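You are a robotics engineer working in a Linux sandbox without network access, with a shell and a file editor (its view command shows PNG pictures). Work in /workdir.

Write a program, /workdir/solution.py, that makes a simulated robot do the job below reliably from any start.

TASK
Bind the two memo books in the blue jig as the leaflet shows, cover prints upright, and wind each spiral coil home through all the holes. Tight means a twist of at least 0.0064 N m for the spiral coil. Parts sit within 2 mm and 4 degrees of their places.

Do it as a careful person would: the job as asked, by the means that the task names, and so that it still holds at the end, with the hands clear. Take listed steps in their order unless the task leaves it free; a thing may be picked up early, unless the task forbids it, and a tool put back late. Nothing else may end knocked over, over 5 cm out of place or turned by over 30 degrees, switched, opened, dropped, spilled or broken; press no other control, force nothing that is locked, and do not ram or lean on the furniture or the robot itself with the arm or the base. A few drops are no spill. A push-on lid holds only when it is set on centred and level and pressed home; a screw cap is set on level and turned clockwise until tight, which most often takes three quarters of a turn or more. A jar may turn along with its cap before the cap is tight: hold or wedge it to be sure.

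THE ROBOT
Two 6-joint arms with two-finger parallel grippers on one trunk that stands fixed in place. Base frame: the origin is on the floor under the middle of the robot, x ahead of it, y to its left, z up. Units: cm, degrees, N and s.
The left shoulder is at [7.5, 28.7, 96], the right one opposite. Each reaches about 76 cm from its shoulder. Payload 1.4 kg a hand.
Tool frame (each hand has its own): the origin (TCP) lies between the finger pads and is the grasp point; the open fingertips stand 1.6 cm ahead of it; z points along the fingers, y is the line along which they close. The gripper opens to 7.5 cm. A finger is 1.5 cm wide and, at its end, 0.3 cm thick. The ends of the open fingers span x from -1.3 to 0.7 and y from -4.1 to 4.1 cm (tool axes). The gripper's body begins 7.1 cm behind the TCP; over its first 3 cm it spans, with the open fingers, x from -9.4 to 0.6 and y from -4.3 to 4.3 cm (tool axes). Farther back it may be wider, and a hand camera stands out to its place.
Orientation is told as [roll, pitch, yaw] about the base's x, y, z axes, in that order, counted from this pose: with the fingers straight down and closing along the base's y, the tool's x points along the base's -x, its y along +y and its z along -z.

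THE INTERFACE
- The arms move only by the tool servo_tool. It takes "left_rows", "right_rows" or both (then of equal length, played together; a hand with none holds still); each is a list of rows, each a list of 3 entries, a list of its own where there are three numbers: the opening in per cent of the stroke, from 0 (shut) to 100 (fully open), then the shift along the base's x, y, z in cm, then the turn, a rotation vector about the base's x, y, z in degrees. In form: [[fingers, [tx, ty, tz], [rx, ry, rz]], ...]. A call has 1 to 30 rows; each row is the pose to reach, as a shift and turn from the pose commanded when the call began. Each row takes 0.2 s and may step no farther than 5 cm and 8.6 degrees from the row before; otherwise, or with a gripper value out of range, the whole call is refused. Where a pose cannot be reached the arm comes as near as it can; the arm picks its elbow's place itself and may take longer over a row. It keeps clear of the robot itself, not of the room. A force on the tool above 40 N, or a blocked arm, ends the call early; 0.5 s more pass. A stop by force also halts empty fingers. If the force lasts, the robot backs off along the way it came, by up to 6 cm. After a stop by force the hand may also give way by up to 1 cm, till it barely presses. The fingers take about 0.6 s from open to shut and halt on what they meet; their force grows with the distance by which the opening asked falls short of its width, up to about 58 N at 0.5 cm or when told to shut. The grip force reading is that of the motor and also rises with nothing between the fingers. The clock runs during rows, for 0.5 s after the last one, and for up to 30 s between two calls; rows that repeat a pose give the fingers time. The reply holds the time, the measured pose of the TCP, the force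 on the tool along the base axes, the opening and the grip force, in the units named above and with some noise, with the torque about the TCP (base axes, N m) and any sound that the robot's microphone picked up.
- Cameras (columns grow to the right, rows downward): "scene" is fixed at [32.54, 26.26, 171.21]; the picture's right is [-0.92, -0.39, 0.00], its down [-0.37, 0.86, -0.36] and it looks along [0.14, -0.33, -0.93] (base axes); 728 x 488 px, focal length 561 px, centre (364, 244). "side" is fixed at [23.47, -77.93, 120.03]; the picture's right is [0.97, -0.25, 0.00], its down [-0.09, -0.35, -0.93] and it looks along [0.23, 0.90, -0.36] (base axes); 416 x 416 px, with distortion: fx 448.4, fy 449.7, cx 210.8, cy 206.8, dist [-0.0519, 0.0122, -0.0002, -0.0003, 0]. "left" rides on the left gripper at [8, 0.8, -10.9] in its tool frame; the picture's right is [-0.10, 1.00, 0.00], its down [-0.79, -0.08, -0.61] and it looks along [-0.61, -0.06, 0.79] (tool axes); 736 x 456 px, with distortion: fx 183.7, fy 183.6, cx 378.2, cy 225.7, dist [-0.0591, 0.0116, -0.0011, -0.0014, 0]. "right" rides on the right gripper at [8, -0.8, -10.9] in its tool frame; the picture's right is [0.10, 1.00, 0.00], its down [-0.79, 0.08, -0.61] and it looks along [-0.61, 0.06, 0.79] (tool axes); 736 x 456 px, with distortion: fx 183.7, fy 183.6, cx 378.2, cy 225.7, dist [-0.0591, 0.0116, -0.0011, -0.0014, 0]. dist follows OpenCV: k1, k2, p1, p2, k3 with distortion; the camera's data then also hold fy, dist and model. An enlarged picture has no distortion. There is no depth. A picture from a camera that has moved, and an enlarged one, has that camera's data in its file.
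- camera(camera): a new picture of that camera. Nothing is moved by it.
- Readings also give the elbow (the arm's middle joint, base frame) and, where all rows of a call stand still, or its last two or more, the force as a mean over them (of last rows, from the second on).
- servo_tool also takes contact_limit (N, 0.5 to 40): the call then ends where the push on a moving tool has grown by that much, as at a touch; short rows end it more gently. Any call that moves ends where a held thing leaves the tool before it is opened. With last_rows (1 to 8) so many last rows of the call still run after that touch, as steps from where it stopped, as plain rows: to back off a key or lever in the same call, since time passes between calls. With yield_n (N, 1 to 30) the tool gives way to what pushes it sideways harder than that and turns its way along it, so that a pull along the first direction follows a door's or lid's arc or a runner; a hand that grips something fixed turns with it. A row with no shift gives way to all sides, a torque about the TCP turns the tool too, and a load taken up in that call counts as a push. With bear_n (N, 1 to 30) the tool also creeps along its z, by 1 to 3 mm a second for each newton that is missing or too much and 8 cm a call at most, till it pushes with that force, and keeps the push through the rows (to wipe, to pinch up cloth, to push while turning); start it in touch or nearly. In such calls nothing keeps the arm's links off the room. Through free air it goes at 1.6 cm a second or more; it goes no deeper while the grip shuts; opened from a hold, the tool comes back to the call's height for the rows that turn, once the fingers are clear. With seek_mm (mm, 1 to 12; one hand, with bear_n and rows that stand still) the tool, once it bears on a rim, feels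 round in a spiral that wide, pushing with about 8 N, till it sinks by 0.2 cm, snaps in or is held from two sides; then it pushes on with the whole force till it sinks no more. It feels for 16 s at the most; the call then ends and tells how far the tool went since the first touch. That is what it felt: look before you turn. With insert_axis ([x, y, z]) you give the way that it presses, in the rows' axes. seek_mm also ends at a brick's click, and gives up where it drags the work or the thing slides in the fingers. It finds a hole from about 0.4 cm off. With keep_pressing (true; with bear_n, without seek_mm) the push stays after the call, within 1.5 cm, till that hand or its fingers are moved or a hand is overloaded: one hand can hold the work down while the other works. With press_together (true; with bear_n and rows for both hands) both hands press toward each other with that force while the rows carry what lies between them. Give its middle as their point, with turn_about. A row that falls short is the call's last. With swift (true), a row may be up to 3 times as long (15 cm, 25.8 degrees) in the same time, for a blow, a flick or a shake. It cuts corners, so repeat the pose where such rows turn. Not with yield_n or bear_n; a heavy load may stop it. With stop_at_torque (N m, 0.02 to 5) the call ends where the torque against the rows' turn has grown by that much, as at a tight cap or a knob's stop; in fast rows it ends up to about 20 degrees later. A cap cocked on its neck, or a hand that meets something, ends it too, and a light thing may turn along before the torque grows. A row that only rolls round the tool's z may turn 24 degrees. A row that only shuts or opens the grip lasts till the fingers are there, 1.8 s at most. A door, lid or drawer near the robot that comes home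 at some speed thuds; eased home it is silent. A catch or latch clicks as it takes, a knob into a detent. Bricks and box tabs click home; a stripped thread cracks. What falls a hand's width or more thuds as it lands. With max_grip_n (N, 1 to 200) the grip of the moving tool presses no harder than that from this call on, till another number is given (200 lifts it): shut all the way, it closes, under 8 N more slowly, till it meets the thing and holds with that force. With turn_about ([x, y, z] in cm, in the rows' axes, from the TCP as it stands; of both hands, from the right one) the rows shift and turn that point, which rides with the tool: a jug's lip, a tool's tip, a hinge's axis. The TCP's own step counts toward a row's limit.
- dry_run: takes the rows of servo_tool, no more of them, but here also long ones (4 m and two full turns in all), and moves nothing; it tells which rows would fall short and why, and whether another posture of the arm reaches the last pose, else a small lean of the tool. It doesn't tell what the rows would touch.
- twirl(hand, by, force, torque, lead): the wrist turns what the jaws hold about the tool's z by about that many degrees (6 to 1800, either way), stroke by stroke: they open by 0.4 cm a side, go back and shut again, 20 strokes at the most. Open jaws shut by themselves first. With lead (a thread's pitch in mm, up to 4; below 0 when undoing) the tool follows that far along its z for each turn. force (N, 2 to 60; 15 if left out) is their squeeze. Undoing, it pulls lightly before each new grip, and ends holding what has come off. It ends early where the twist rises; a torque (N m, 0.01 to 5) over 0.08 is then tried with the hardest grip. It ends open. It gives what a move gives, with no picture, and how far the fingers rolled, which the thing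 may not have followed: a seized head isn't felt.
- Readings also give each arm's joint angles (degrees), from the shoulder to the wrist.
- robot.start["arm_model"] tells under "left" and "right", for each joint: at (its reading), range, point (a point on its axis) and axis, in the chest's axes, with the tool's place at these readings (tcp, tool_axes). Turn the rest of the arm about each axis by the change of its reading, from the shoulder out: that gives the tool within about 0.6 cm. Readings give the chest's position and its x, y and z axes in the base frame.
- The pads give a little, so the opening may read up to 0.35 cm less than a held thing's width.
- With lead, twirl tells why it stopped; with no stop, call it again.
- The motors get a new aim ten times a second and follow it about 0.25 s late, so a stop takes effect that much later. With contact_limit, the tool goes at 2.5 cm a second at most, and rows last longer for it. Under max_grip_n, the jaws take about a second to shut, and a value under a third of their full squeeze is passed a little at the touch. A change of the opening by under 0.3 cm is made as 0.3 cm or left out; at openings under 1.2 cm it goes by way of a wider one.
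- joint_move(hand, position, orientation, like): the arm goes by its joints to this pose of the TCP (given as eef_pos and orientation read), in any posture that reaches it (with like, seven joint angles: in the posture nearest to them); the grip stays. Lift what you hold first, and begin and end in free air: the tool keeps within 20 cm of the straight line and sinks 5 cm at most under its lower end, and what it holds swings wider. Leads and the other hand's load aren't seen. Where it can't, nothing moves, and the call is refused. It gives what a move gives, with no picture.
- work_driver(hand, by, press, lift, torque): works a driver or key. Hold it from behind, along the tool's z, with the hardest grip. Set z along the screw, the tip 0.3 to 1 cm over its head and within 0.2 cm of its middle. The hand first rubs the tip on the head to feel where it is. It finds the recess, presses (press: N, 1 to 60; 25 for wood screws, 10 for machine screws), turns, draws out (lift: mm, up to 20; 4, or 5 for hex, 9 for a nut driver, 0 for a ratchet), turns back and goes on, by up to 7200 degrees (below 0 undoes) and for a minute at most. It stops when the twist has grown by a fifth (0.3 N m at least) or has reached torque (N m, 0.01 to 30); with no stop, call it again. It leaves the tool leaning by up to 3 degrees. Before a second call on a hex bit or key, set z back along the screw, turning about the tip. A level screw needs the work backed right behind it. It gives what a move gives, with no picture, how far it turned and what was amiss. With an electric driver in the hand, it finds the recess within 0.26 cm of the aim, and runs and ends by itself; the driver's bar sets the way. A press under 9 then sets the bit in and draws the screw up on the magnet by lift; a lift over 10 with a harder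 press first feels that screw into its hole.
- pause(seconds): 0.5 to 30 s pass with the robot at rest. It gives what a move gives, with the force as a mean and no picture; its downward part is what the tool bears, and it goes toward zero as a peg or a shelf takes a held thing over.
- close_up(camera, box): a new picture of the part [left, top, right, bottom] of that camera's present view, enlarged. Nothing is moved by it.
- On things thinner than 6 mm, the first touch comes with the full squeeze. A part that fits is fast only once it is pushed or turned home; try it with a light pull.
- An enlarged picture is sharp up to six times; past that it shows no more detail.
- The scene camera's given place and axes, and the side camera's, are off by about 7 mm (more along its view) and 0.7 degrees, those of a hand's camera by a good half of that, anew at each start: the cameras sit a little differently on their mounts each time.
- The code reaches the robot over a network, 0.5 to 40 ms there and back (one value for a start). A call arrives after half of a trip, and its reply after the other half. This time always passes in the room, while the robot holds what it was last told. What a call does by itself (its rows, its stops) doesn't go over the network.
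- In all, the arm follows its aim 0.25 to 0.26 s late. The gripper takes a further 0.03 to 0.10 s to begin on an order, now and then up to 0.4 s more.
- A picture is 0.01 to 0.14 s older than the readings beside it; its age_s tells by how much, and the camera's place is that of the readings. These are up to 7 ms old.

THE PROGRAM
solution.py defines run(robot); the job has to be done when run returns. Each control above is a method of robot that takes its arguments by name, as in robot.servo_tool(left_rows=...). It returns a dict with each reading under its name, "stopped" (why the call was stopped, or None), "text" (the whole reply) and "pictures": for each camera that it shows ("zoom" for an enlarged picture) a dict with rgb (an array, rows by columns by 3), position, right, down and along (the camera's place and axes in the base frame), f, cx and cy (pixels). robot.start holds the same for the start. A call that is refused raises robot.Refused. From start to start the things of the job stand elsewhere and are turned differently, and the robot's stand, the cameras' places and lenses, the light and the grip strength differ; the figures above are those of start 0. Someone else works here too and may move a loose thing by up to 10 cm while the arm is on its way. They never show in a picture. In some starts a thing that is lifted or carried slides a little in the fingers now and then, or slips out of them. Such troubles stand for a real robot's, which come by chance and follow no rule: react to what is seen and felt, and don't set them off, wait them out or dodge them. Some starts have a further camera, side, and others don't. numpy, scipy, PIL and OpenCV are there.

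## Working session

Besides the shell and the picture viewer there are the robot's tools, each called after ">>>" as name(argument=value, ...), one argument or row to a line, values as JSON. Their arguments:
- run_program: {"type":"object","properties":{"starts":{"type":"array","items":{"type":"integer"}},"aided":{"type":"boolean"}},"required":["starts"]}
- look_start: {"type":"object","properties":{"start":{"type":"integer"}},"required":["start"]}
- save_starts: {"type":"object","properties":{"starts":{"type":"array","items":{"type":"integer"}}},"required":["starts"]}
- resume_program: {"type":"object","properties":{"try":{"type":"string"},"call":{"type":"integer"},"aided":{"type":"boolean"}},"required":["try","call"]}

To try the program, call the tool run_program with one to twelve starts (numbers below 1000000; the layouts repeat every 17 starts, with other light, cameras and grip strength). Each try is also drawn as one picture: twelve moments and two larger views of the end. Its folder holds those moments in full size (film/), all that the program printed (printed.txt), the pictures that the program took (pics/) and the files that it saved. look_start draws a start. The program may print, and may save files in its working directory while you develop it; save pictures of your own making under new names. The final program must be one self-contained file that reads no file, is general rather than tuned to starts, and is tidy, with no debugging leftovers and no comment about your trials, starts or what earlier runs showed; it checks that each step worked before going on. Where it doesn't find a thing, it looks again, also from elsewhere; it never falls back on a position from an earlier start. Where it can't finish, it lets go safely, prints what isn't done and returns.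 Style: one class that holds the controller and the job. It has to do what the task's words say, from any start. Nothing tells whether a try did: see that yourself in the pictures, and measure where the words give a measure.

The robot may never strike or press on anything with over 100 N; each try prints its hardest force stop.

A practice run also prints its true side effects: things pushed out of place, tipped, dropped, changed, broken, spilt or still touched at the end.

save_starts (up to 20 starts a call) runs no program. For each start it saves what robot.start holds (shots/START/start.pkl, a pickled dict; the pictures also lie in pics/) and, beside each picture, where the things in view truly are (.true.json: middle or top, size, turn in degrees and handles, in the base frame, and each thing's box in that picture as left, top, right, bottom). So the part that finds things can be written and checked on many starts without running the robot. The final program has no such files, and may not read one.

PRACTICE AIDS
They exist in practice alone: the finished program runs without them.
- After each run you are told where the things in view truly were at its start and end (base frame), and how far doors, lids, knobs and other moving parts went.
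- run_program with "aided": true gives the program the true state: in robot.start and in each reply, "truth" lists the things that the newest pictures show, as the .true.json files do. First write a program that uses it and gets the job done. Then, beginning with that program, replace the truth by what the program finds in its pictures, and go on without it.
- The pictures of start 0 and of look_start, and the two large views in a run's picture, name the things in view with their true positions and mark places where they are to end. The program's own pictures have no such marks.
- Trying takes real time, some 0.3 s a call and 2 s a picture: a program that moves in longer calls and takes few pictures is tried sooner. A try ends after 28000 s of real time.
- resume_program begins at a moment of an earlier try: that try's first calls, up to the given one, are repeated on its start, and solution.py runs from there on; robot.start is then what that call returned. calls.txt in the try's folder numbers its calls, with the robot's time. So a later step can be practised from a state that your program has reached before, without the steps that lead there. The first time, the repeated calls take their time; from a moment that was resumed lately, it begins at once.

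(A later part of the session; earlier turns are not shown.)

```bash
cd /workdir; cat tools/base.py
```

```text
from types import SimpleNamespace as Record

import cv2
import numpy as np
from scipy.spatial import ConvexHull
from scipy.spatial.transform import Rotation

X, Y, Z = np.eye(3)


# ---------------------------------------------------------------- poses

def turn(vector):
    """Rotation matrix of a rotation vector in degrees."""
    return cv2.Rodrigues(np.radians(np.asarray(vector, float)))[0]


def turn_vector(matrix):
    return Rotation.from_matrix(matrix[:3, :3]).as_rotvec(degrees=True)


def pose(point=(0, 0, 0), axes=np.eye(3)):
    T = np.eye(4)
    T[:3, :3], T[:3, 3] = axes, point
    return T


def nudge(x):
    """Pose of a shift x[:3] and a turn x[3:6]."""
    return pose(x[:3], turn(x[3:6]))


def gap(A, B):
    """The nudge that takes pose A to pose B, in A's axes."""
    D = inverse(A) @ B
    return np.r_[D[:3, 3], turn_vector(D)]


def inverse(T):
    return pose(-T[:3, 3] @ T[:3, :3], T[:3, :3].T)


def carry(T, points):
    return np.asarray(points, float) @ T[:3, :3].T + T[:3, 3]


def unit(v):
    return v / np.maximum(np.linalg.norm(v, axis=-1, keepdims=True), 1e-9)


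def slopes(function, x, step=0.01):
    """Value and Jacobian of a function."""
    value = function(x)
    return value, np.stack([(function(x + step * e) - value) / step for e in np.eye(len(x))], -1)


# ---------------------------------------------------------------- solids

def box(xs, ys, zs):
    return np.array([(x, y, z) for x in xs for y in ys for z in zs], float)


def within(planes, points, margin=0.0):
    return np.any([(points @ p[:, :3].T + p[:, 3] < margin).all(1) for p in planes], 0)


def solid(parts, spacing=0.3):
    """A union of convex parts [(corners, tint)], with points along its sharp edges."""
    planes, rows = [], []
    for corners, tint in parts:
        corners = np.asarray(corners, float)
        faces = np.unique(ConvexHull(corners).equations.round(6), axis=0)
        planes.append(faces)
        on = np.abs(corners @ faces[:, :3].T + faces[:, 3]) < 1e-3
        for i, j in zip(*np.triu_indices(len(corners), 1)):
            both = faces[on[i] & on[j], :3]
            if len(both) == 2:
                run = corners[j] - corners[i]
                count = max(1, round(np.linalg.norm(run) / spacing))
                rows += [(corners[i] + run * (k + 0.5) / count, unit(run), both[0], both[1], tint)
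                         for k in range(count)]
    point, along, one, other, tint = map(np.array, zip(*rows))
    keep = np.ones(len(point), bool)
    for a, b in ((one, other), (other, one)):
        beyond = point + 0.03 * unit(b - a * (a * b).sum(1, keepdims=True))
        keep &= ~within(planes, beyond - 0.005 * a) | within(planes, beyond + 0.01 * a)
    return Record(planes=planes, tints=[t for _, t in parts], corners=np.vstack([c for c, _ in parts]), wire=0,
                  point=point[keep], along=along[keep], one=one[keep], other=other[keep], tint=tint[keep])


def first_hit(body, eye, points, margin=0.0):
    """For rays from eye through points: how far (1 is at the point) the body is met, and in which tint."""
    rays = points - eye
    best, tint = np.full(len(points), np.inf), np.full(len(points), -1)
    for faces, own in zip(body.planes, body.tints):
        rate = rays @ faces[:, :3].T
        at = (margin - faces[:, :3] @ eye - faces[:, 3]) / np.where(rate == 0, 1e-9, rate)
        enter = np.where(rate < 0, at, 0).max(1).clip(0)
        hit = (enter < np.where(rate >= 0, at, np.inf).min(1)) & (enter < best)
        best[hit], tint[hit] = enter[hit], own
    return best, tint


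# ---------------------------------------------------------------- pictures

ANY, TABLE, BLUE, WOOD, YELLOW, RED, NEUTRAL, DARK = range(-1, 7)


def view_of(picture):
    u, _, v = np.linalg.svd(np.array([picture["right"], picture["down"], picture["along"]]).T)
    return Record(rgb=picture["rgb"], place=pose(picture["position"], u @ v), dist=picture.get("dist"),
                  f=np.array([picture["f"], picture.get("fy", picture["f"])]),
                  centre=np.array([picture["cx"], picture["cy"]]) - 0.5,
                  size=np.array(picture["rgb"].shape[1::-1]),
                  log=cv2.GaussianBlur(np.log(picture["rgb"].astype(np.float32) + 6), (0, 0), 0.8))


def project(view, points):
    """Pixels of points given in the camera's axes."""
    x = points[..., :2] / np.maximum(points[..., 2:], 0.3)
    if view.dist is not None:
        k1, k2, p1, p2, _ = view.dist
        a, b = x[..., 0], x[..., 1]
        r = a * a + b * b
        g = 1 + k1 * r + k2 * r * r
        x = np.stack([a * g + 2 * p1 * a * b + p2 * (r + 2 * a * a),
                      b * g + p1 * (r + 2 * b * b) + 2 * p2 * a * b], -1)
    return x * view.f + view.centre


def read(image, pixels):
    pixels = pixels.astype(np.float32)
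    return cv2.remap(image, pixels[..., 0], pixels[..., 1], cv2.INTER_LINEAR, borderMode=cv2.BORDER_REPLICATE)


def chroma(log):
    return log[..., [0, 2]] - log[..., [1]]


def table_chroma(view, points):
    """The table's colour in a picture, from points (in the camera's axes) that mostly lie on it."""
    pixel = project(view, points)
    pixel = pixel[(points[:, 2] > 2) & (pixel > 0).all(1) & (pixel < view.size).all(1)]
    c = chroma(read(view.log, pixel[None])[0])
    c = c[c.sum(1) < np.median(c.sum(1))]
    return np.median(c, 0)


def likeness(c, tint):
    """How well colours c (red and blue against the table's) suit a tint, 0 to 1."""
    a, b = c[..., 0], c[..., 1]
    x = {TABLE: 0.17 - np.hypot(a, b), BLUE: np.minimum(b - a - 0.33, -a - 0.08),
         WOOD: np.minimum(np.minimum(a - 0.15, a - b - 0.22), 0.1 - b), YELLOW: np.minimum(-0.2 - b, 0.34 - a),
         RED: np.minimum(a - 0.5, b - 0.1), NEUTRAL: np.minimum(0.3 - np.abs(a - b), a + b - 0.12)}[tint]
    return 1 / (1 + np.exp(np.clip(-x / 0.04, -30, 30)))


def edge_points(view, body, place, others, limit):
    """The edge points of a body (place: its pose in the camera) that show, with the tints beside them."""
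    eye = inverse(place)[:3, 3]
    ray = eye - body.point
    facing = body.wire or ((body.one * ray).sum(1) > 0) | ((body.other * ray).sum(1) > 0)
    seen = carry(place, body.point)
    pixel = project(view, seen)
    pick = np.flatnonzero(np.logical_and(facing, seen[:, 2] > 2) & (pixel > 3).all(1) & (pixel < view.size - 4).all(1))
    pick = pick[first_hit(body, eye, body.point[pick], -0.01)[0] > 1]
    for other, at, margin in others:
        pick = pick[first_hit(other, inverse(at)[:3, 3], carry(inverse(at), seen[pick]), margin)[0] > 1]
    if len(pick) > limit:
        pick = pick[np.linspace(0, len(pick) - 1, limit).astype(int)]
    point = body.point[pick]
    out = unit(np.cross(body.along[pick], ray[pick]))
    run = unit(project(view, carry(place, point + 0.01 * body.along[pick])) - pixel[pick])
    normal = run[:, ::-1] * [-1, 1]
    out *= np.sign(((project(view, carry(place, point + 0.01 * out)) - pixel[pick]) * normal).sum(1))[:, None]
    if body.wire:
        flank = np.arange(len(pick)) % 2 * 2 - 1
        point = point + body.wire * out * flank[:, None]
        return point, project(view, carry(place, point)), normal * flank[:, None], [0 * flank + DARK, 0 * flank + ANY]
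    sides = []
    for sign in (-1, 1):
        beside = point + sign * out * 3 * seen[pick, 2:] / view.f[0]
        depth, tint = first_hit(body, eye, beside)
        for other, at, _ in others:
            d, t = first_hit(other, inverse(at)[:3, 3], carry(inverse(at) @ place, beside))
            depth, tint = np.minimum(d, depth), np.where(d < depth, t, tint)
        sides.append(tint)
    return point, pixel[pick], normal, sides


def edge_peaks(view, pixel, normal, sides, reach, count=6):
    """The likeliest edges across each point: their offsets in pixels and their weights."""
    steps = np.arange(-reach - 4, reach + 5.0)
    line = pixel[:, None] + steps[:, None] * normal[:, None]
    run = (normal[:, ::-1] * [-1, 1])[:, None]
    colour = sum(read(view.log, line + k * run) for k in (-3, -1.5, 0, 1.5, 3)) / 5
    rise = np.linalg.norm(colour[:, 2:] - colour[:, :-2], axis=2)
    before, here, after = rise[:, 2:-4], rise[:, 3:-3], rise[:, 4:-2]
    floor = 1.5 * np.median(rise) + 0.01
    weight = ((here >= after) & (here > before)) * np.clip((here - floor) / (here + 0.08), 0, 1)
    c = chroma(colour) - view.table
    weight[sides[0] == DARK] *= (colour[:, 7:-1] - colour[:, 1:-7]).mean(2)[sides[0] == DARK] > 0
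    for side, near, far in ((sides[0], c[:, 1:-7], c[:, 7:-1]), (sides[1], c[:, 7:-1], c[:, 1:-7])):
        for tint in set(side) - {ANY, DARK}:
            rows = side == tint
            weight[rows] *= 0.1 + 0.9 * likeness(near[rows], tint)
            rows &= sides[0] != sides[1]
            if tint != NEUTRAL:
                weight[rows] *= 1 - 0.8 * likeness(far[rows], tint)
    offset = steps[4:-4] + np.clip(0.5 * (before - after) / np.minimum(before - 2 * here + after, -1e-6), -0.5, 0.5)
    best = np.argsort(-weight, 1)[:, :count]
    return np.take_along_axis(offset, best, 1), np.take_along_axis(weight, best, 1)


def settle(sights, x0, cov, tries=60, limit=450):
    """Find the unknowns x (prior x0, cov) with which the bodies' edges lie on those in the pictures.

    A sight is (view, body, function from x to the body's pose in the camera, other bodies that may hide it).
    Gives x, the information gained on it, and the share of the edges that were found."""
    random = np.random.default_rng(0)
    prior, x, spread = np.linalg.inv(cov), np.array(x0, float), cov
    gained, share = 0 * prior, 0.0
    for stage in range(4):
        found = []
        for view, body, place, others in sights:
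            point, pixel, normal, sides = edge_points(view, body, place(x), others(x), limit)
            if len(point) >= 5:
                J = slopes(lambda v: (project(view, carry(place(v), point)) * normal).sum(1), x)[1]
                reach = int(np.clip(2.5 * np.percentile(np.sqrt(((J @ spread) * J).sum(1)), 80), 5, 110))
                found.append((J, *edge_peaks(view, pixel, normal, sides, reach), np.full(len(J), reach)))
        if not found:
            return np.array(x0, float), 0 * prior, 0.0
        J, offset, weight, reach = (np.concatenate(part).astype(np.float32) for part in zip(*found))
        step = random.multivariate_normal(0 * x, spread, tries if reach.max() > 6 else 1)
        step[0] = 0
        for width in np.geomspace(max(reach.mean() / 4, 1.5), 0.9, 12):
            miss = offset - (step @ J.T).astype(np.float32)[..., None]
            pull = weight * np.exp(-0.5 * (miss / width) ** 2)
            total = pull.sum(2)
            trust = 0.3 / width ** 2 / (total + 0.15)
            gained = np.einsum("kn,ni,nj->kij", total * trust, J, J, optimize=True)
            away = x + step - x0
            score = 0.3 * np.log(total + 0.15).sum(1) - 0.5 * ((away @ prior) * away).sum(1)
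            step += np.linalg.solve(gained + prior, (((pull * miss).sum(2) * trust) @ J - away @ prior)[..., None])[..., 0]
            best = np.argsort(-score)[:max(1, int(len(step) * 0.8))]
            step, gained, total = step[best], gained[best], total[best]
        x, gained, share = x + step[0], gained[0], float((total[0] > 0.15).mean())
        spread = np.linalg.inv(prior + gained / (300, 30, 3, 1)[stage])
    return x, gained, share


# ---------------------------------------------------------------- the things of the job

LEAN = 15.0
SHEET = (12.7, 7.6)


def station(k):
    """A trough of the jig: x into its back wall, y from its end stop to the holes, z up the wall."""
    return pose((-0.43, -14.35 + 15.5 * k, 1.55), turn(Y * LEAN))


def jig_parts():
    parts = [(box((-3.95, 3.95), (-15.85, 15.85), (0.02, 0.75)), NEUTRAL)]
    for k in (0, 1):
        low = lambda x: (x * np.sin(np.radians(LEAN)) - 0.8) / np.cos(np.radians(LEAN))
        local = [box((0, 0.82), (-0.82, 11.24), (0, 4.97)),
                 [(x, y, z) for x in (-1.87, 0.82) for y in (-0.82, 13.97) for z in (0, low(x))],
                 [(x, y, z) for y in (-0.82, 11.24)
                  for x, z in ((-1.24, 0), (-1.87, 0), (-1.87, 1.28), (-1.64, 1.28), (-1.24, 0.64))],
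                 [(x, y, z) for x in (0, -1.24)
                  for y, z in ((-0.82, 0), (0, 0), (0, 2.27), (-0.41, 2.97), (-0.82, 2.97))],
                 [(x, y, z) for y in (1.77, 8.8) for x, z in ((0.82, low(0.82)), (0.82, 4.12), (3.14, low(3.14)))]]
        parts += [(carry(station(k), corners), BLUE) for corners in local]
    return parts


THICK = (0.2, 0.4, 0.4, 0.2)          # back board, squared block, ruled block, cover


def sheet_tint(side, layer):
    return (NEUTRAL, YELLOW, NEUTRAL, RED if side == "left" else NEUTRAL)[layer]


def sheet_part(side, layer, T=np.eye(4)):
    """A sheet: x toward its back, y toward its holes, z up from the middle of its lower edge."""
    t = THICK[layer] / 2
    return carry(T, box((-t, t), (-6.35, 6.35), (0, 7.6))), sheet_tint(side, layer)


def slot(layer):
    return pose((5.4 - 3.6 * layer, 0, 0.6))


def rack_parts(side, taken):
    return [(box((-6.9, 6.9), (-5, 5), (0.02, 2.6)), WOOD)] + [sheet_part(side, k, slot(k)) for k in range(taken, 4)]


def post(radius, low, high):
    angles = np.arange(8) * np.pi / 4
    return np.array([(radius * np.cos(a), radius * np.sin(a), z) for a in angles for z in (low, high)])


def board_parts():
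    return [(box((-2.5, 2.5), (-7, 7), (0.02, 1.2)), WOOD)]


PITCH, COIL_RADIUS, COIL_LENGTH = 0.865, 0.81, 9.8


def helix(heights):
    angle = 2 * np.pi * np.asarray(heights) / PITCH
    return np.stack([COIL_RADIUS * np.cos(angle), COIL_RADIUS * np.sin(angle), heights], -1)


def coil(low=0.5, high=COIL_LENGTH - 0.5):
    """A stretch of a spiral coil that stands on its origin."""
    heights = np.arange(low, high, PITCH / 40)
    return Record(planes=[], tints=[], corners=post(0.9, 0, COIL_LENGTH), wire=0.075, point=helix(heights),
                  along=unit(helix(heights + 0.001) - helix(heights)))


def finger_parts(opening, rows=3):
    cuts = [(1.6, (-0.78, 0.49), 0.3), (-1.42, (-2.83, 0.73), 0.63), (-3.5, (-4.24, 0.86), 1.42), (-7.1, (-6.7, 1), 3.0)]
    return [([(x, s * (opening / 2 + y), z) for z, xs, w in cuts[k:k + 2] for x in xs for y in (0, w)], NEUTRAL)
            for s in (-1, 1) for k in range(rows)]


def hand_parts(opening):
    return finger_parts(opening) + [(box((-9.4, 0.8), (-4.5, 4.5), (-10, -6.9)), NEUTRAL),
                                    (box((-8.5, -0.5), (-4, 4), (-26, -10)), NEUTRAL)]


def seek(view, camera, body, level, xs, ys, yaws, covers=(), count=3):
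    """The places on the table (x, y, yaw) where a picture's colours suit a body best, with their scores."""
    colour = chroma(cv2.GaussianBlur(view.log, (0, 0), 1)) - view.table
    tints = sorted({TABLE, *body.tints})
    maps = np.dstack([likeness(colour, tint) for tint in tints]).astype(np.float32)
    hidden = np.zeros(maps.shape[:2], np.uint8)
    for corners in covers:
        cv2.fillConvexPoly(hidden, cv2.convexHull(project(view, corners).clip(-3000, 3000).astype(np.int32)), 1)
    maps[hidden > 0] = 0.3
    random = np.random.default_rng(0)
    low, high = body.corners.min(0), body.corners.max(0)
    probes = random.uniform(low - [1.5, 1.5, 0], high + [1.5, 1.5, 0], (260, 3))
    grid = np.stack(np.meshgrid(np.arange(*xs, 0.8), np.arange(*ys, 0.8), level), -1).reshape(-1, 3)
    cells = np.unique(grid // 12, axis=0, return_inverse=True)[1].ravel()
    C, found = inverse(camera), []
    for yaw in yaws:
        R = turn(Z * yaw)
        for cell in range(cells.max() + 1):
            spots = grid[cells == cell]
            tint = first_hit(body, (camera[:3, 3] - spots.mean(0)) @ R, probes)[1].clip(TABLE)
            weight = np.array([0.3 if t == NEUTRAL else 1 for t in tint]) / np.sqrt(np.bincount(tint)[tint] + 10)
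            pixels = project(view, carry(C, spots)[:, None] + probes @ R.T @ C[:3, :3].T).astype(np.float32)
            seen = cv2.remap(maps, pixels[..., 0], pixels[..., 1], cv2.INTER_NEAREST, borderValue=[0.25] * 4)
            score = seen[:, np.arange(len(tint)), np.searchsorted(tints, tint)] @ weight / weight.sum()
            found.append((score.max(), *spots[score.argmax(), :2], yaw))
    best = []
    for row in sorted(found, reverse=True):
        if len(best) < count and all(np.hypot(row[1] - b[1], row[2] - b[2]) > 2.5 or abs(row[3] - b[3]) > 15 for b in best):
            best.append(row)
    return best


# ---------------------------------------------------------------- arms

def chain_of(start, side):
    model, used = start["arm_model"][side], [0, 1, 3, 4, 5, 6]
    chest = pose(start["chest position"], np.array(start["chest axes"]).T)
    u, _, v = np.linalg.svd(chest[:3, :3] @ np.array(model["tool_axes"]).T)
    return Record(used=used, at=np.array(model["at"])[used], limits=np.array(model["range"])[used].T,
                  points=carry(chest, model["point"])[used], tool=pose(carry(chest, model["tcp"]), u @ v),
                  axes=unit(np.array(model["axis"])[used] @ chest[:3, :3].T))


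def forward(chain, q):
    """The tool's pose, and each joint's point and axis."""
    T, points, axes = np.eye(4), [], []
    for point, axis, angle in zip(chain.points, chain.axes, q - chain.at):
        points.append(T[:3, :3] @ point + T[:3, 3])
        axes.append(T[:3, :3] @ axis)
        R = turn(axis * angle)
        T = T @ pose(point - R @ point, R)
    return T @ chain.tool, np.array(points), np.array(axes)


def solve(chain, goal, q, margin=0.0, rounds=40):
    """The joint angles near q that bring the tool to a pose, and by how much they miss it."""
    for _ in range(rounds):
        T, points, axes = forward(chain, q)
        miss = np.r_[goal[:3, 3] - T[:3, 3], 15 * np.radians(turn_vector(goal[:3, :3] @ T[:3, :3].T))]
        if np.linalg.norm(miss) < 2e-3:
            break
        J = np.c_[np.cross(axes, T[:3, 3] - points), 15 * axes].T
        step = np.degrees(np.linalg.solve(J.T @ J + 0.5 * np.eye(6), J.T @ miss))
        q = np.clip(q + step * min(1, 17 / np.abs(step).max()), chain.limits[0] + margin, chain.limits[1] - margin)
    return q, np.linalg.norm(miss)
```

```bash
cd /workdir; cat tools/bind.py
```

```text
from base import *

SIDES = ("left", "right")
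OUTWARD = {"left": 1, "right": -1}
OTHER = {"left": "right", "right": "left"}
DOWN = np.diag([-1.0, 1, -1])
DEAD_BAND = np.array([0.28, 1.1, 0.8, 0.85, 0.68, 0.6])
WANDER = 0.45
LENS = np.array([8, 0, -10.9])


def leaning(heading, pitch):
    """Tool axes with the fingers turned from straight down toward a heading."""
    return turn(Z * heading) @ turn(-Y * pitch) @ DOWN


def blend(A, B, count):
    step = gap(A, B)
    return [A @ nudge(step * (k + 1) / count) for k in range(count)]


def shifted(T, shift):
    return pose(shift) @ T


class Trouble(Exception):
    pass


class Binder:
    def __init__(self, robot):
        self.robot, self.now = robot, dict(robot.start)
        self.arms, self.things, self.slots = {}, {}, {}
        self.x, self.cov = np.zeros(0), np.zeros((0, 0))
        self.taken = dict.fromkeys(SIDES, 0)
        self.laid = dict.fromkeys(SIDES, 0)
        self.pegged = [-4, 4]
        for side in SIDES:
            lens = view_of(robot.start["pictures"][side])
            self.arms[side] = Record(chain=chain_of(robot.start, side), lead=np.zeros(6), opening=7.5, lens=lens,
                                     mount=inverse(self.reading(side)) @ lens.place, table=None)
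            self.arms[side].seen = self.joints(side)
            self.unknown(side, [2] * 5 + [4] + [WANDER] * 6 + [0.4] * 3)
            self.unknown(side + " mount", [0.3] * 6)

    # ------------------------------------------------------------ what is believed

    def unknown(self, name, spread):
        if name not in self.slots:
            self.slots[name] = slice(len(self.x), len(self.x) + len(spread))
            self.x, self.cov = np.pad(self.x, (0, len(spread))), np.pad(self.cov, (0, len(spread)))
        s = self.slots[name]
        self.x[s] = self.cov[s] = self.cov[:, s] = 0
        self.loosen(name, spread)

    def loosen(self, name, spread):
        self.cov[self.slots[name], self.slots[name]] += np.diag(np.square(spread))

    def expect(self, name, body, place, spread, holder=None):
        self.things[name] = Record(body=body, place=place, holder=holder)
        self.unknown(name, spread)

    def where(self, name, x=None):
        x = self.x if x is None else x
        thing = self.things[name]
        place = thing.place @ nudge(x[self.slots[name]])
        return self.tool(thing.holder, x) @ place if thing.holder else place

    def reading(self, side):
        angles = Rotation.from_euler("xyz", self.now[side + "_orientation"], degrees=True)
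        return pose(self.now[side + "_eef_pos"], angles.as_matrix() @ DOWN)

    def joints(self, side):
        chain = self.arms[side].chain
        key = (*self.now[side + "_eef_pos"], *self.now[side + "_orientation"])
        if getattr(chain, "key", None) != key:
            chain.key, chain.q = key, solve(chain, self.reading(side), np.array(self.now[side + "_joint angles"])[chain.used], -3)[0]
        return chain.q

    def kept(self, side, q):
        """How much of the arm's local error, as last seen, still holds at q."""
        return np.exp(-np.sum((q - self.arms[side].seen) ** 2) / 55 ** 2)

    def true_chain(self, side, q, x=None):
        chain, e = self.arms[side].chain, (self.x if x is None else x)[self.slots[side]]
        return Record(at=chain.at - e[:6] - self.kept(side, q) * e[6:12], points=chain.points + e[12:],
                      tool=shifted(chain.tool, e[12:]), axes=chain.axes, limits=chain.limits)

    def tool(self, side, x=None, q=None):
        q = self.joints(side) if q is None else q
        return forward(self.true_chain(side, q, x), q)[0]

    def camera(self, side, x=None):
        x = self.x if x is None else x
        return self.tool(side, x) @ self.arms[side].mount @ nudge(x[self.slots[side + " mount"]])

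    def age(self, side):
        arm, q = self.arms[side], self.joints(side)
        if np.abs(q - arm.seen).max() > 0.15:
            kept, s = self.kept(side, q), slice(self.slots[side].start + 6, self.slots[side].start + 12)
            self.x[s] *= kept
            self.cov[s] *= kept
            self.cov[:, s] *= kept
            self.cov[s, s] += np.eye(6) * (WANDER ** 2 * (1 - kept ** 2) + 0.06 ** 2)
            arm.seen = q

    # ------------------------------------------------------------ seeing

    def call(self, name, **arguments):
        reply = getattr(self.robot, name)(**arguments)
        self.now.update(reply)
        return reply

    def picture(self, side, points=None, border=2.0):
        """A picture by a hand's camera, enlarged to these points of the room if any are given."""
        arm = self.arms[side]
        if points is None:
            view = view_of(self.call("camera", camera=side)["pictures"][side])
        else:
            seen = carry(inverse(self.camera(side)), points)
            seen = seen[seen[:, 2] > np.maximum(2, 0.4 * np.abs(seen[:, :2]).max(1))]
            if not len(seen):
                return self.picture(side)
            pixels, rim = project(arm.lens, seen), border * arm.lens.f / seen[:, 2:]
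            low = np.clip((pixels - rim).min(0), 0, arm.lens.size - 60)
            high = np.clip((pixels + rim).max(0), low + 60, arm.lens.size)
            view = view_of(self.call("close_up", camera=side, box=[*map(float, low), *map(float, high)])["pictures"]["zoom"])
        if arm.table is None:
            ground = np.array([(x, y, 74) for x in np.arange(32, 56, 0.7) for y in np.arange(-20, 30, 0.7)])
            arm.table = table_chroma(view, carry(inverse(view.place), ground))
        view.table, view.side = arm.table, side
        for each in SIDES:
            self.age(each)
        return view

    def trough(self, side, x=None):
        return self.where("jig", x) @ station(1 if side == "left" else 0)

    def seat(self, side, layer):
        return self.trough(side) @ pose((-sum(THICK[:layer]) - THICK[layer] / 2, 6.4, 0))

    def scenery(self, without=()):
        """The bodies on the table and the hands, with their poses."""
        found = {name: (thing.body, self.where(name)) for name, thing in self.things.items()}
        for side in SIDES:
            found[side + " hand"] = (solid(hand_parts(self.now[side + "_opening"]), 99), self.tool(side))
            if self.laid[side]:
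                stack = box((-sum(THICK[:self.laid[side]]), 0), (0, 12.75), (0, 7.6))
                found[side + " stack"] = (solid([(stack, sheet_tint(side, self.laid[side] - 1))], 99), self.trough(side))
        return [item for name, item in found.items() if name not in without]

    def weigh(self, view, body, place, others, least=0.3, near=None):
        """Fit a body to a picture, starting from its believed pose, and take the result into the belief."""
        def seen(x):
            return inverse(self.camera(view.side, x)) @ place(x)
        T0, C = seen(self.x), inverse(self.camera(view.side))
        pivot = pose(body.point.mean(0) * (1 - (body.wire > 0) * (X + Y)))
        H = slopes(lambda x: gap(T0 @ pivot, seen(x) @ pivot), self.x)[1]
        rough = np.diag(np.square([0.015] * 3 + [0.1] * 3))
        spread = H @ self.cov @ H.T + rough
        search = 1.5 * spread + 4 * rough
        if near is not None:
            search = np.linalg.inv(np.linalg.inv(search) + np.diag(1 / np.square(near)))
        hiding = [(other, C @ at, 0.25) for other, at in others]
        v, G, share = settle([(view, body, lambda v: T0 @ pivot @ nudge(v) @ inverse(pivot), lambda v: hiding)], np.zeros(6), search)
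        pull = (G + np.linalg.inv(search)) @ v
        mix = np.linalg.inv(np.eye(6) + G @ spread)
        surprise = float(v @ np.linalg.solve(spread + 4 * rough, v))
        good = share >= least and surprise < 60
        self.note_fit(view, body, T0, T0 @ pivot @ nudge(v) @ inverse(pivot), hiding, v, G, share, surprise, good)
        if good:
            gain = self.cov @ H.T @ mix
            self.x = self.x + gain @ pull
            self.cov = self.cov - gain @ G @ H @ self.cov
            self.cov = (self.cov + self.cov.T) / 2
        return good

    def note_fit(self, *a):
        pass

    def spot(self, view, name, **options):
        return self.weigh(view, self.things[name].body, lambda x: self.where(name, x), self.scenery([name]), **options)

    def look(self, side, *names, border=2.5):
        """Measure these things with a hand's camera; tells whether all of them were found."""
        points = np.vstack([carry(self.where(name), self.things[name].body.point[::5]) for name in names])
        view = self.picture(side, points, border)
        return all([self.spot(view, name) for name in names])

    def look_at_fingers(self, side):
        fingers = solid(finger_parts(self.now[side + "_opening"], 2), 0.12)
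        keep = (fingers.point[:, 2] > -3.2) & (np.abs(fingers.along[:, 2]) + (fingers.point[:, 2] > 1.5) > 0.3)
        for name in ("point", "along", "one", "other", "tint"):
            setattr(fingers, name, getattr(fingers, name)[keep])
        view = self.picture(side, carry(self.tool(side), fingers.point), 1.2)
        return self.weigh(view, fingers, lambda x: self.tool(side, x), [])

    def discover(self, view, name, parts, xs, ys, yaws):
        """Search a picture for a thing on the table, and measure it."""
        camera = self.camera(view.side)
        level = self.where("jig")[2, 3] if "jig" in self.things else 74.0
        hand = inverse(camera) @ self.tool(view.side)
        covers = [carry(hand, corners) for corners, _ in finger_parts(self.now[view.side + "_opening"])]
        for score, x, y, yaw in seek(view, camera, solid(parts), level, xs, ys, yaws, covers):
            if score > 0.42:
                self.expect(name, solid(parts), pose((x, y, level), turn(Z * yaw)), [3, 3, 0.15, 0.1, 0.1, 2 if name == "jig" else 8])
                close = self.picture(view.side, carry(self.where(name), self.things[name].body.point))
                if self.spot(close, name, least=0.35, near=[1, 1, 1, 4, 4, 6]):
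                    return True
        self.things.pop(name, None)
        return False

    # ------------------------------------------------------------ moving

    def angles(self, side, goal, q=None, margin=2.0):
        """The joint readings at which the tool truly has a pose, and by how much they miss it."""
        q = self.joints(side) if q is None else q
        for _ in range(2):
            q, miss = solve(self.true_chain(side, q), goal, q, margin)
        return q, miss

    def drive(self, side, path, openings=None, **options):
        """Play joint angles as rows, with each joint led by its dead band. Tells why it stopped, if it did."""
        arm = self.arms[side]
        openings = [arm.opening] * len(path) if openings is None else openings
        last, lead = self.joints(side), arm.lead
        aims, turned = [(last + lead, forward(arm.chain, last + lead)[0], arm.opening, last)], last
        for q, opening in zip(path, openings):
            moved = np.abs(q - turned) > 0.05
            lead, turned = np.where(moved, np.sign(q - turned) * DEAD_BAND, lead), np.where(moved, q, turned)
            before, step = aims[-1], gap(aims[-1][1], forward(arm.chain, q + lead)[0])
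            count = int(1 + max(np.linalg.norm(step[:3]) / 4.2, np.linalg.norm(step[3:]) / 7.5))
            for k in np.arange(1, count + 1) / count:
                aim = before[0] + k * (q + lead - before[0])
                aims.append((aim, forward(arm.chain, aim)[0], opening, q))
        for first in range(0, len(aims) - 1, 30):
            origin, part = aims[first][1], aims[first + 1:first + 31]
            rows = [[float(np.clip(opening / 0.075, 0, 100)), (T[:3, 3] - origin[:3, 3]).tolist(),
                     turn_vector(T[:3, :3] @ origin[:3, :3].T).tolist()] for _, T, opening, _ in part]
            stopped = self.call("servo_tool", **{side + "_rows": rows}, **options)["stopped"]
            arm.opening = part[-1][2]
            arm.lead = np.zeros(6) if stopped else part[-1][0] - self.joints(side)
            if stopped:
                return stopped
        arm.lead = np.clip(arm.lead, -DEAD_BAND, DEAD_BAND)
        return None

    def grip(self, side, opening, force=200):
        self.arms[side].opening = opening
        rows = [[opening / 0.075, [0, 0, 0], [0, 0, 0]]] * 2
        self.call("servo_tool", **{side + "_rows": rows}, max_grip_n=force)
        return self.now[side + "_opening"]

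    def trace(self, side, poses, q=None):
        """Joint angles along a list of poses, and the worst miss."""
        path, worst = [], 0
        for T in poses:
            q, miss = self.angles(side, T, q)
            path.append(q)
            worst = max(worst, miss)
        return path, worst

    def line(self, side, *goals, step=0.8, **options):
        poses = [self.tool(side)]
        for goal in goals:
            way = gap(poses[-1], goal)
            poses += blend(poses[-1], goal, int(1 + max(np.linalg.norm(way[:3]), np.linalg.norm(way[3:]) / 4) / step))
        return self.drive(side, self.trace(side, poses[1:])[0], **options)

    def home_in(self, side, goal, point=(0, 0, 0), within=0.15, tries=5):
        """Correct the arm until a point of the tool is where the goal puts it."""
        arm = self.arms[side]
        for _ in range(tries):
            miss = gap(self.tool(side) @ pose(point), goal @ pose(point))
            if np.linalg.norm(miss[:3]) < within and np.linalg.norm(miss[3:]) < 1:
                return True
            q, wanted = self.joints(side), self.angles(side, goal)[0]
            self.drive(side, [np.where(np.abs(wanted - q) > 0.07, wanted, q)])
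        return False

    def obstacles(self, side, without=()):
        """What a hand has to keep clear of: bodies with their poses."""
        found = self.scenery([side + " hand", side + " load", *without])
        found.append((solid([(box((-30, 18), (-60, 60), (60, 93)), ANY)], 99), np.eye(4)))
        if "jig" in self.things:
            room = [box((-60, 40), (-70, 70), (-9, 0)), box((-90, -20), (39.5, 80), (0, 90)),
                    [(x, y, z) for y in (-35, 35) for x, z in ((4.5, 0), (24, 27), (40, 0))]]
            found.append((solid([(corners, ANY) for corners in room], 99), self.where("jig")))
        if "peg board" in self.things and "coils" not in without:
            found += [(solid([(post(0.95, 0, 11), ANY)], 99), self.where("peg board") @ pose(Y * y)) for y in self.pegged]
        return found

    def outline(self, side, opening=None):
        """Points on a hand and what it holds, in the tool's axes."""
        opening = self.now[side + "_opening"] if opening is None else opening
        lens = carry(self.arms[side].mount, box((-1.5, 1.5), (-1.5, 1.5), (-1.5, 1.5)))
        hand = solid(hand_parts(opening) + [(lens, ANY)], 1.2)
        points = [hand.point, hand.corners, np.linspace((0, 0, -11), LENS, 8)]
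        if side + " load" in self.things:
            load = self.things[side + " load"].body
            points.append(carry(inverse(self.tool(side)) @ self.where(side + " load"), load.point[::3]))
        return np.vstack(points)

    @staticmethod
    def room_left(points, poses, obstacles):
        """About the least distance of moving points from the obstacles."""
        points, least = np.vstack([carry(T, points) for T in poses]), np.inf
        for body, place in obstacles:
            local = carry(inverse(place), points)
            least = min([least] + [(local @ p[:, :3].T + p[:, 3]).max(1).min() for p in body.planes])
        return least

    def travel(self, side, goal):
        """Go to a pose through free air, over whatever stands in the way."""
        q0, points, obstacles = self.joints(side), self.outline(side), self.obstacles(side)
        q1, miss = self.angles(side, goal, self.arms[side].chain.at)
        if miss > 1:
            raise Trouble("a pose is out of the %s arm's reach" % side)
        ends = [self.tool(side), self.tool(side, q=q1)]
        need = min(2.0, self.room_left(points, ends, obstacles) - 0.15)
        best = None
        for up0, up1 in sorted(((a, b) for a in (0, 4, 8, 13) for b in (0, 4, 8, 13)), key=sum):
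            stops = [q0] + [self.angles(side, shifted(T, (-0.3 * up, 0, up)), q)[0]
                            for T, q, up in zip(ends, (q0, q1), (up0, up1)) if up] + [q1]
            path = [q for a, b in zip(stops, stops[1:]) for q in np.linspace(a, b, 2 + int(np.linalg.norm(b - a) / 4.5))[1:]]
            room = self.room_left(points, [self.tool(side, q=q) for q in path], obstacles)
            if best is None or room > best[0]:
                best = room, path
            if room >= need:
                break
        self.note("travel", side, "room", best[0], "need", need, up0, up1, "q", q1)
        if best[0] < min(need, 0.3):
            raise Trouble("no free way for the %s arm" % side)
        stopped = self.drive(side, best[1])
        if stopped:
            self.note("stopped", stopped)
        return stopped

    def note(self, *a):
        pass

    def viewpoint(self, side, point, target, below=14):
        """The pose at a point from which the camera sees a target clear of the fingers."""
        way, pitch = target - point, 0
        heading = np.degrees(np.arctan2(way[1], way[0]))
        for _ in range(4):
            ray = target - carry(pose(point, leaning(heading, pitch)), LENS)
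            pitch = np.degrees(np.arctan2(np.hypot(*ray[:2]), -ray[2])) + below - 33
        return pose(point, leaning(heading, pitch))

    def stand_by(self, side, shift=(0, 0, 0)):
        """Wait out of the other hand's way, with a view of the jig."""
        jig = self.where("jig")[:3, 3]
        point = np.array([max(jig[0] - 22, 32), jig[1] + 16 * OUTWARD[side], jig[2] + 27]) + shift
        self.travel(side, self.viewpoint(side, point, jig + (0, -2 * OUTWARD[side], 4)))

    # ------------------------------------------------------------ the job

    def survey(self):
        for side in SIDES:
            self.travel(side, pose((35, 13 * OUTWARD[side], 102), leaning(0, 28)))
        for side in SIDES:
            view = self.picture(side)
            self.look_at_fingers(side)
            if "jig" not in self.things:
                self.discover(view, "jig", jig_parts(), (35, 75), (-20, 30), (-6, 0, 6))
            else:
                self.spot(view, "jig")
        jig = self.where("jig")[:3, 3]
        for side in SIDES:
            out = OUTWARD[side]
            self.travel(side, pose(jig + (-9, 9 * out, 20), turn(-Y * 20) @ leaning(-90 * out, 30)))
            self.look(side, "jig", border=5)
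            self.grip(side, 2.4)
            self.look_at_fingers(side)
            self.stand_by(side)
            view = self.picture(side)
            self.spot(view, "jig")
            xs, yaws = (jig[0] - 28, jig[0] + 2), np.arange(-63, 64, 9)
            self.discover(view, side + " rack", rack_parts(side, 0), xs, jig[1] + np.sort(np.array([5, 38]) * out), yaws)
            if "peg board" not in self.things:
                self.discover(view, "peg board", board_parts(), xs, jig[1] + np.array([-25, 25]), yaws)

    def plan_sheet(self, side, layer):
        """The grasp (in the sheet's axes) and the tilt that suit both the rack and the jig."""
        out, best = OUTWARD[side], None
        hand = self.outline(side, 2.4)
        rack = self.where(side + " rack") @ slot(layer)
        at_rack, at_jig = self.obstacles(side, [side + " rack"]), self.obstacles(side, ["jig", side + " stack"])
        for tilt in (-14, -10, -18, -22):
            seat = self.seat(side, layer) @ pose(axes=turn(Y * (tilt - LEAN)))
            for lean in (28, 35, 20):
                for along in (1, 0, 2, -1, 3, -2, 4, -3):
                    grasp = pose((0, along * out, 7.1), leaning(-90 * out, lean))
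                    there = [rack @ grasp, shifted(rack @ grasp, 4 * Z)]
                    here = [seat @ grasp, shifted(seat @ grasp, (1.5, 0, 4)), shifted(seat @ grasp, (3.5, 0, 1.5))]
                    room = min(self.room_left(hand, there, at_rack), self.room_left(hand, here, at_jig))
                    cost = 3 * max(0, 1.8 - room) + abs(tilt + 14) / 8 + abs(lean - 28) / 15 + abs(along - 1) / 5
                    if best is None or cost < best[0]:
                        cost += 10 * self.trace(side, there + here, self.arms[side].chain.at)[1]
                        if best is None or cost < best[0]:
                            best = cost, grasp, tilt, (lean, along, room)
        self.note("plan", side, layer, best[0], best[2:])
        return best[1:3]

    def fetch_sheet(self, side, layer):
        name = side + " rack"
        grasp, tilt = self.plan_sheet(side, layer)
        self.grip(side, 2.4)
        goal = lambda up: shifted(self.where(name) @ slot(layer) @ grasp, up * Z)
        self.travel(side, goal(5))
        self.loosen(name, [0.15, 0.15, 0, 0, 0, 1])
        self.look(side, name)
        self.line(side, goal(2.6))
        self.look(side, name)
        self.line(side, goal(0), step=0.6)
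        self.home_in(side, goal(0), within=0.2, tries=3)
        held = inverse(self.tool(side)) @ self.where(name) @ slot(layer)
        self.mark("closing", side)
        width = self.grip(side, 0, 25)
        self.note("width", width, "held", gap(inverse(grasp), held))
        normal = Y * np.sign(held[1, 0])
        held = pose(held[:3, 3] * (1, 0, 1), np.c_[normal, unit(held[:3, 1] * (1, 0, 1)), np.cross(normal, unit(held[:3, 1] * (1, 0, 1)))])
        self.expect(side + " load", solid([sheet_part(side, layer)]), held, [0.05, 0.15, 0.15, 1, 0.7, 0.7], side)
        self.taken[side] = layer + 1
        self.things[name].body = solid(rack_parts(side, layer + 1))
        self.line(side, shifted(self.tool(side), 4 * Z), step=0.6)
        self.mark("lifted", side)
        return tilt

    def mark(self, *a):
        pass

    def set_sheet(self, side, layer, tilt):
        load, thick = side + " load", THICK[layer]

        def goal(front, up):
            """The tool's pose with the sheet's rear lower edge so far from its seat."""
            edge = self.seat(side, layer) @ pose((thick / 2 - front, 0, up), turn(Y * (tilt - LEAN))) @ pose(-X * thick / 2)
            return edge @ inverse(self.where(load)) @ self.tool(side)

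        slant = np.radians(LEAN - tilt)
        free = 1.24 - sum(THICK[:layer]) - thick / np.cos(slant)
        floor = max(thick * np.sin(slant), 0.64 - free / np.tan(slant))
        self.travel(side, goal(1.5, 5.5))
        self.loosen(load, [0.02, 0.2, 0.2, 2, 0.3, 0.3])
        self.look(side, "jig")
        self.line(side, goal(0.7, 3.6))
        self.look(side, "jig", load)
        self.look(OTHER[side], "jig", load)
        self.mark("over", side)
        self.home_in(side, goal(0.35, 3.3), point=(inverse(self.tool(side)) @ self.where(load))[:3, 3])
        self.line(side, goal(-0.05, 2.2), goal(-0.15, floor - 0.15), step=0.4)
        self.note("down", gap(self.seat(side, layer), self.where(load)), "floor", floor)
        self.mark("down", side)
        axes, seat = self.tool(side)[:3, :3], self.seat(side, layer)
        back = np.array([0, OUTWARD[side], 0])
        along = (inverse(seat) @ self.tool(side) @ pose(1.6 * Z))[1, 3]

        def fingertip(offset, front, up, y=along):
            return pose(carry(seat, (-front, y, up)) - axes @ (back * offset + 1.6 * Z), axes)

        self.grip(side, 1.25)
        self.things.pop(load)
        last = np.arcsin((1.4 - thick) / 6.7)
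        arc = [fingertip(-0.62, thick / 2 + r * np.sin(a), r * np.cos(a))
               for a, r in zip(np.linspace(slant, last, 4)[1:], (6.2, 6.5, 6.7))]
        self.line(side, *arc, fingertip(-0.62, 0.9 - thick / 2, 7.8), fingertip(-0.62, 1.5, 9.3), step=0.5)
        self.laid[side] = layer + 1
        self.mark("laid", side)
        self.grip(side, 0, 25)
        self.line(side, fingertip(0.3, 1.8, 8, 0), fingertip(0.3, 1.1, 3.4, 0), step=1.0)
        self.line(side, fingertip(0.3, thick / 2 - 0.3, 3.2, 0), fingertip(0.3, thick / 2 - 0.3, 2.9, -0.2), step=0.3)
        self.note("pressed", carry(inverse(seat) @ self.tool(side), 0.3 * back + 1.6 * Z), self.now[side + "_ft_force"])
        self.line(side, fingertip(0.3, 1.3, 3.4, 0), fingertip(0.3, 2.2, 9.5, 0), step=1.0)
        self.mark("pressed", side)

    def work(self):
        self.survey()
        for layer in range(4):
            for side in SIDES:
                self.mark("sheet", side)
                self.set_sheet(side, layer, self.fetch_sheet(side, layer))
                self.stand_by(side)
```

```bash
cd /workdir; cat tools/wrap.py; cat tools/fm.py; cat tools/lg.sh
```

```text
import pickle, time, os
import bind
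from bind import *
np.set_printoptions(precision=2,suppress=True,linewidth=220)
KEEP=('arms','things','slots','x','cov','taken','laid','pegged','n','k')
class Dbg(Binder):
    n=0;k=0;truthful=True
    def __init__(s,robot,state=None):
        if state is None:super().__init__(robot)
        else:
            s.robot=robot;s.__dict__.update(pickle.load(open(state,'rb')));s.now.update(robot.start)
    def call(s,name,**a):
        s.n+=1;r=super().call(name,**a)
        if r.get('stopped') or 'sound' in str(r.keys()) or 'hear' in r['text']:print('   call',s.n,name,'STOP',r.get('stopped'),{k:v for k,v in r.items() if 'sound' in k})
        return r
    def note(s,*a):print('  ',*[np.round(v,2) if isinstance(v,(float,np.floating)) else v for v in a])
    def note_fit(s,view,body,T0,T,hiding,v,G,share,surprise,good):
        s.k+=1;im=((view.rgb/255.)**.75*255).astype('u1')
        for TT,col in((T0,(255,255,0)),(T,(255,0,0) if good else (255,0,255))):
            for u,w in edge_points(view,body,TT,hiding,600 if TT is T else 150)[1]:cv2.circle(im,(int(round(u)),int(round(w))),1,col,-1)
        cv2.putText(im,str(s.k),(5,25),0,.9,(255,255,255),2)
        cv2.imwrite(f'fit{s.k:03d}.jpg',im[...,::-1])
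        name=next((n for n,t in s.things.items() if t.body is body),'other')
        print(f'   fit{s.k} {view.side[0]} {name}',v,'sd',np.sqrt(np.diag(np.linalg.inv(G+np.eye(6)*.05))),f'share {share:.2f} surprise {surprise:.0f}','' if good else 'BAD')
    def save(s):
        pickle.dump({k:v for k,v in s.__dict__.items() if k!='robot'}|{'now':{k:v for k,v in s.now.items() if k!='pictures'}},open(f'state{s.n}.pkl','wb'))
    def mark(s,what,side):
        print(f'== {what} {side} call {s.n} t={s.now["time"]}');s.save()
        if s.truthful and what in('down','laid','pressed','coil'):s.peek(what,side)
    def peek(s,what,side,name='jig'):
        v=s.picture(OTHER[side],carry(s.trough(side),box((-2,1),(-1,15),(0,12))),1)
        cv2.imwrite(f'peek{s.n:03d}_{what}.jpg',v.rgb[...,::-1])
        J=s.where('jig')[:3,3]
        for t in s.now.get('truth',[]):
            if np.abs(np.array(t['centre'][:2])-s.trough(side)[:2,3]-[0,7]).max()<8:print('      truth',t['name'],t['centre'],t.get('yaw'),t.get('tilt'))
    def snap(s,side,name,points,border=1.):
        v=s.picture(side,points,border);cv2.imwrite(name+'.png',v.rgb[...,::-1])
        pickle.dump((v,s.camera(side),s.tool(side),{n:s.where(n) for n in s.things},s.now.get('truth')),open(name+'.pkl','wb'));return v
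    def truth(s,word='coil'):
        for t in s.now.get('truth',[]):
            if word in t['name']:print('      truth',{k:v for k,v in t.items() if k!='box'})
    def fix(s):
        for t in s.things.values():
            if not hasattr(t.body,'wire'):t.body.wire=0
        return s
    def tr(s,tag,side='left',pic=False):
        if pic:s.peek2(tag,side)
        y=s.trough(side)[1,3]+7;o=''
        for t in s.now.get('truth',[]):
            if abs(t['centre'][1]-y-(6 if 'coil' in t['name'] else 0))<4 and t['centre'][0]>s.trough(side)[0,3]-4 and t['name'] in('spiral coil','front cover','back board'):o+=f" {t['name'][:2]} {t['centre']} {t['yaw']} {t['tilt']}"
        print(tag,s.n,o,'| F',s.now[side+'_ft_force'],'w',s.now[side+'_opening'],s.now[side+'_gripper_force'])
    def peek2(s,tag,side):
        v=s.picture(OTHER[side],carry(s.trough(side),box((-2,1),(8,15),(0,17))),1)
        cv2.imwrite(f'peek{s.n:03d}_{tag}.jpg',v.rgb[...,::-1])
import sys,glob,cv2,numpy as np
# fm.py run cols scale pattern|numbers...
run=sorted(glob.glob(f'/workdir/runs/{sys.argv[1]}*'))[0];cols=int(sys.argv[2]);sc=float(sys.argv[3]);fs=[]
for a in sys.argv[4:]:
    if a.replace('-','').isdigit():
        r=[int(v) for v in a.split('-')];fs+=[f'{run}/fit{k:03d}.jpg' for k in range(r[0],r[-1]+1)]
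    else:fs+=sorted(glob.glob(f'{run}/{a}'))
M=[]
for f in fs:
    im=cv2.imread(f)
    if im is None:continue
    k=min(736/im.shape[1],456/im.shape[0])*sc;im=cv2.resize(im,None,fx=k,fy=k,interpolation=cv2.INTER_AREA)
    m=np.zeros((int(456*sc)+2,int(736*sc)+2,3),'u1');m[:im.shape[0],:im.shape[1]]=im;M.append(m)
M+=[M[0]*0]*(-len(M)%cols)
cv2.imwrite('/workdir/v/a.png',np.vstack([np.hstack(M[i:i+cols]) for i in range(0,len(M),cols)]))
#!/bin/bash
# lg.sh run : short log
cat /workdir/runs/$1*/printed.txt | grep -v -e '   fit.*[0-9] $' -e travel
```

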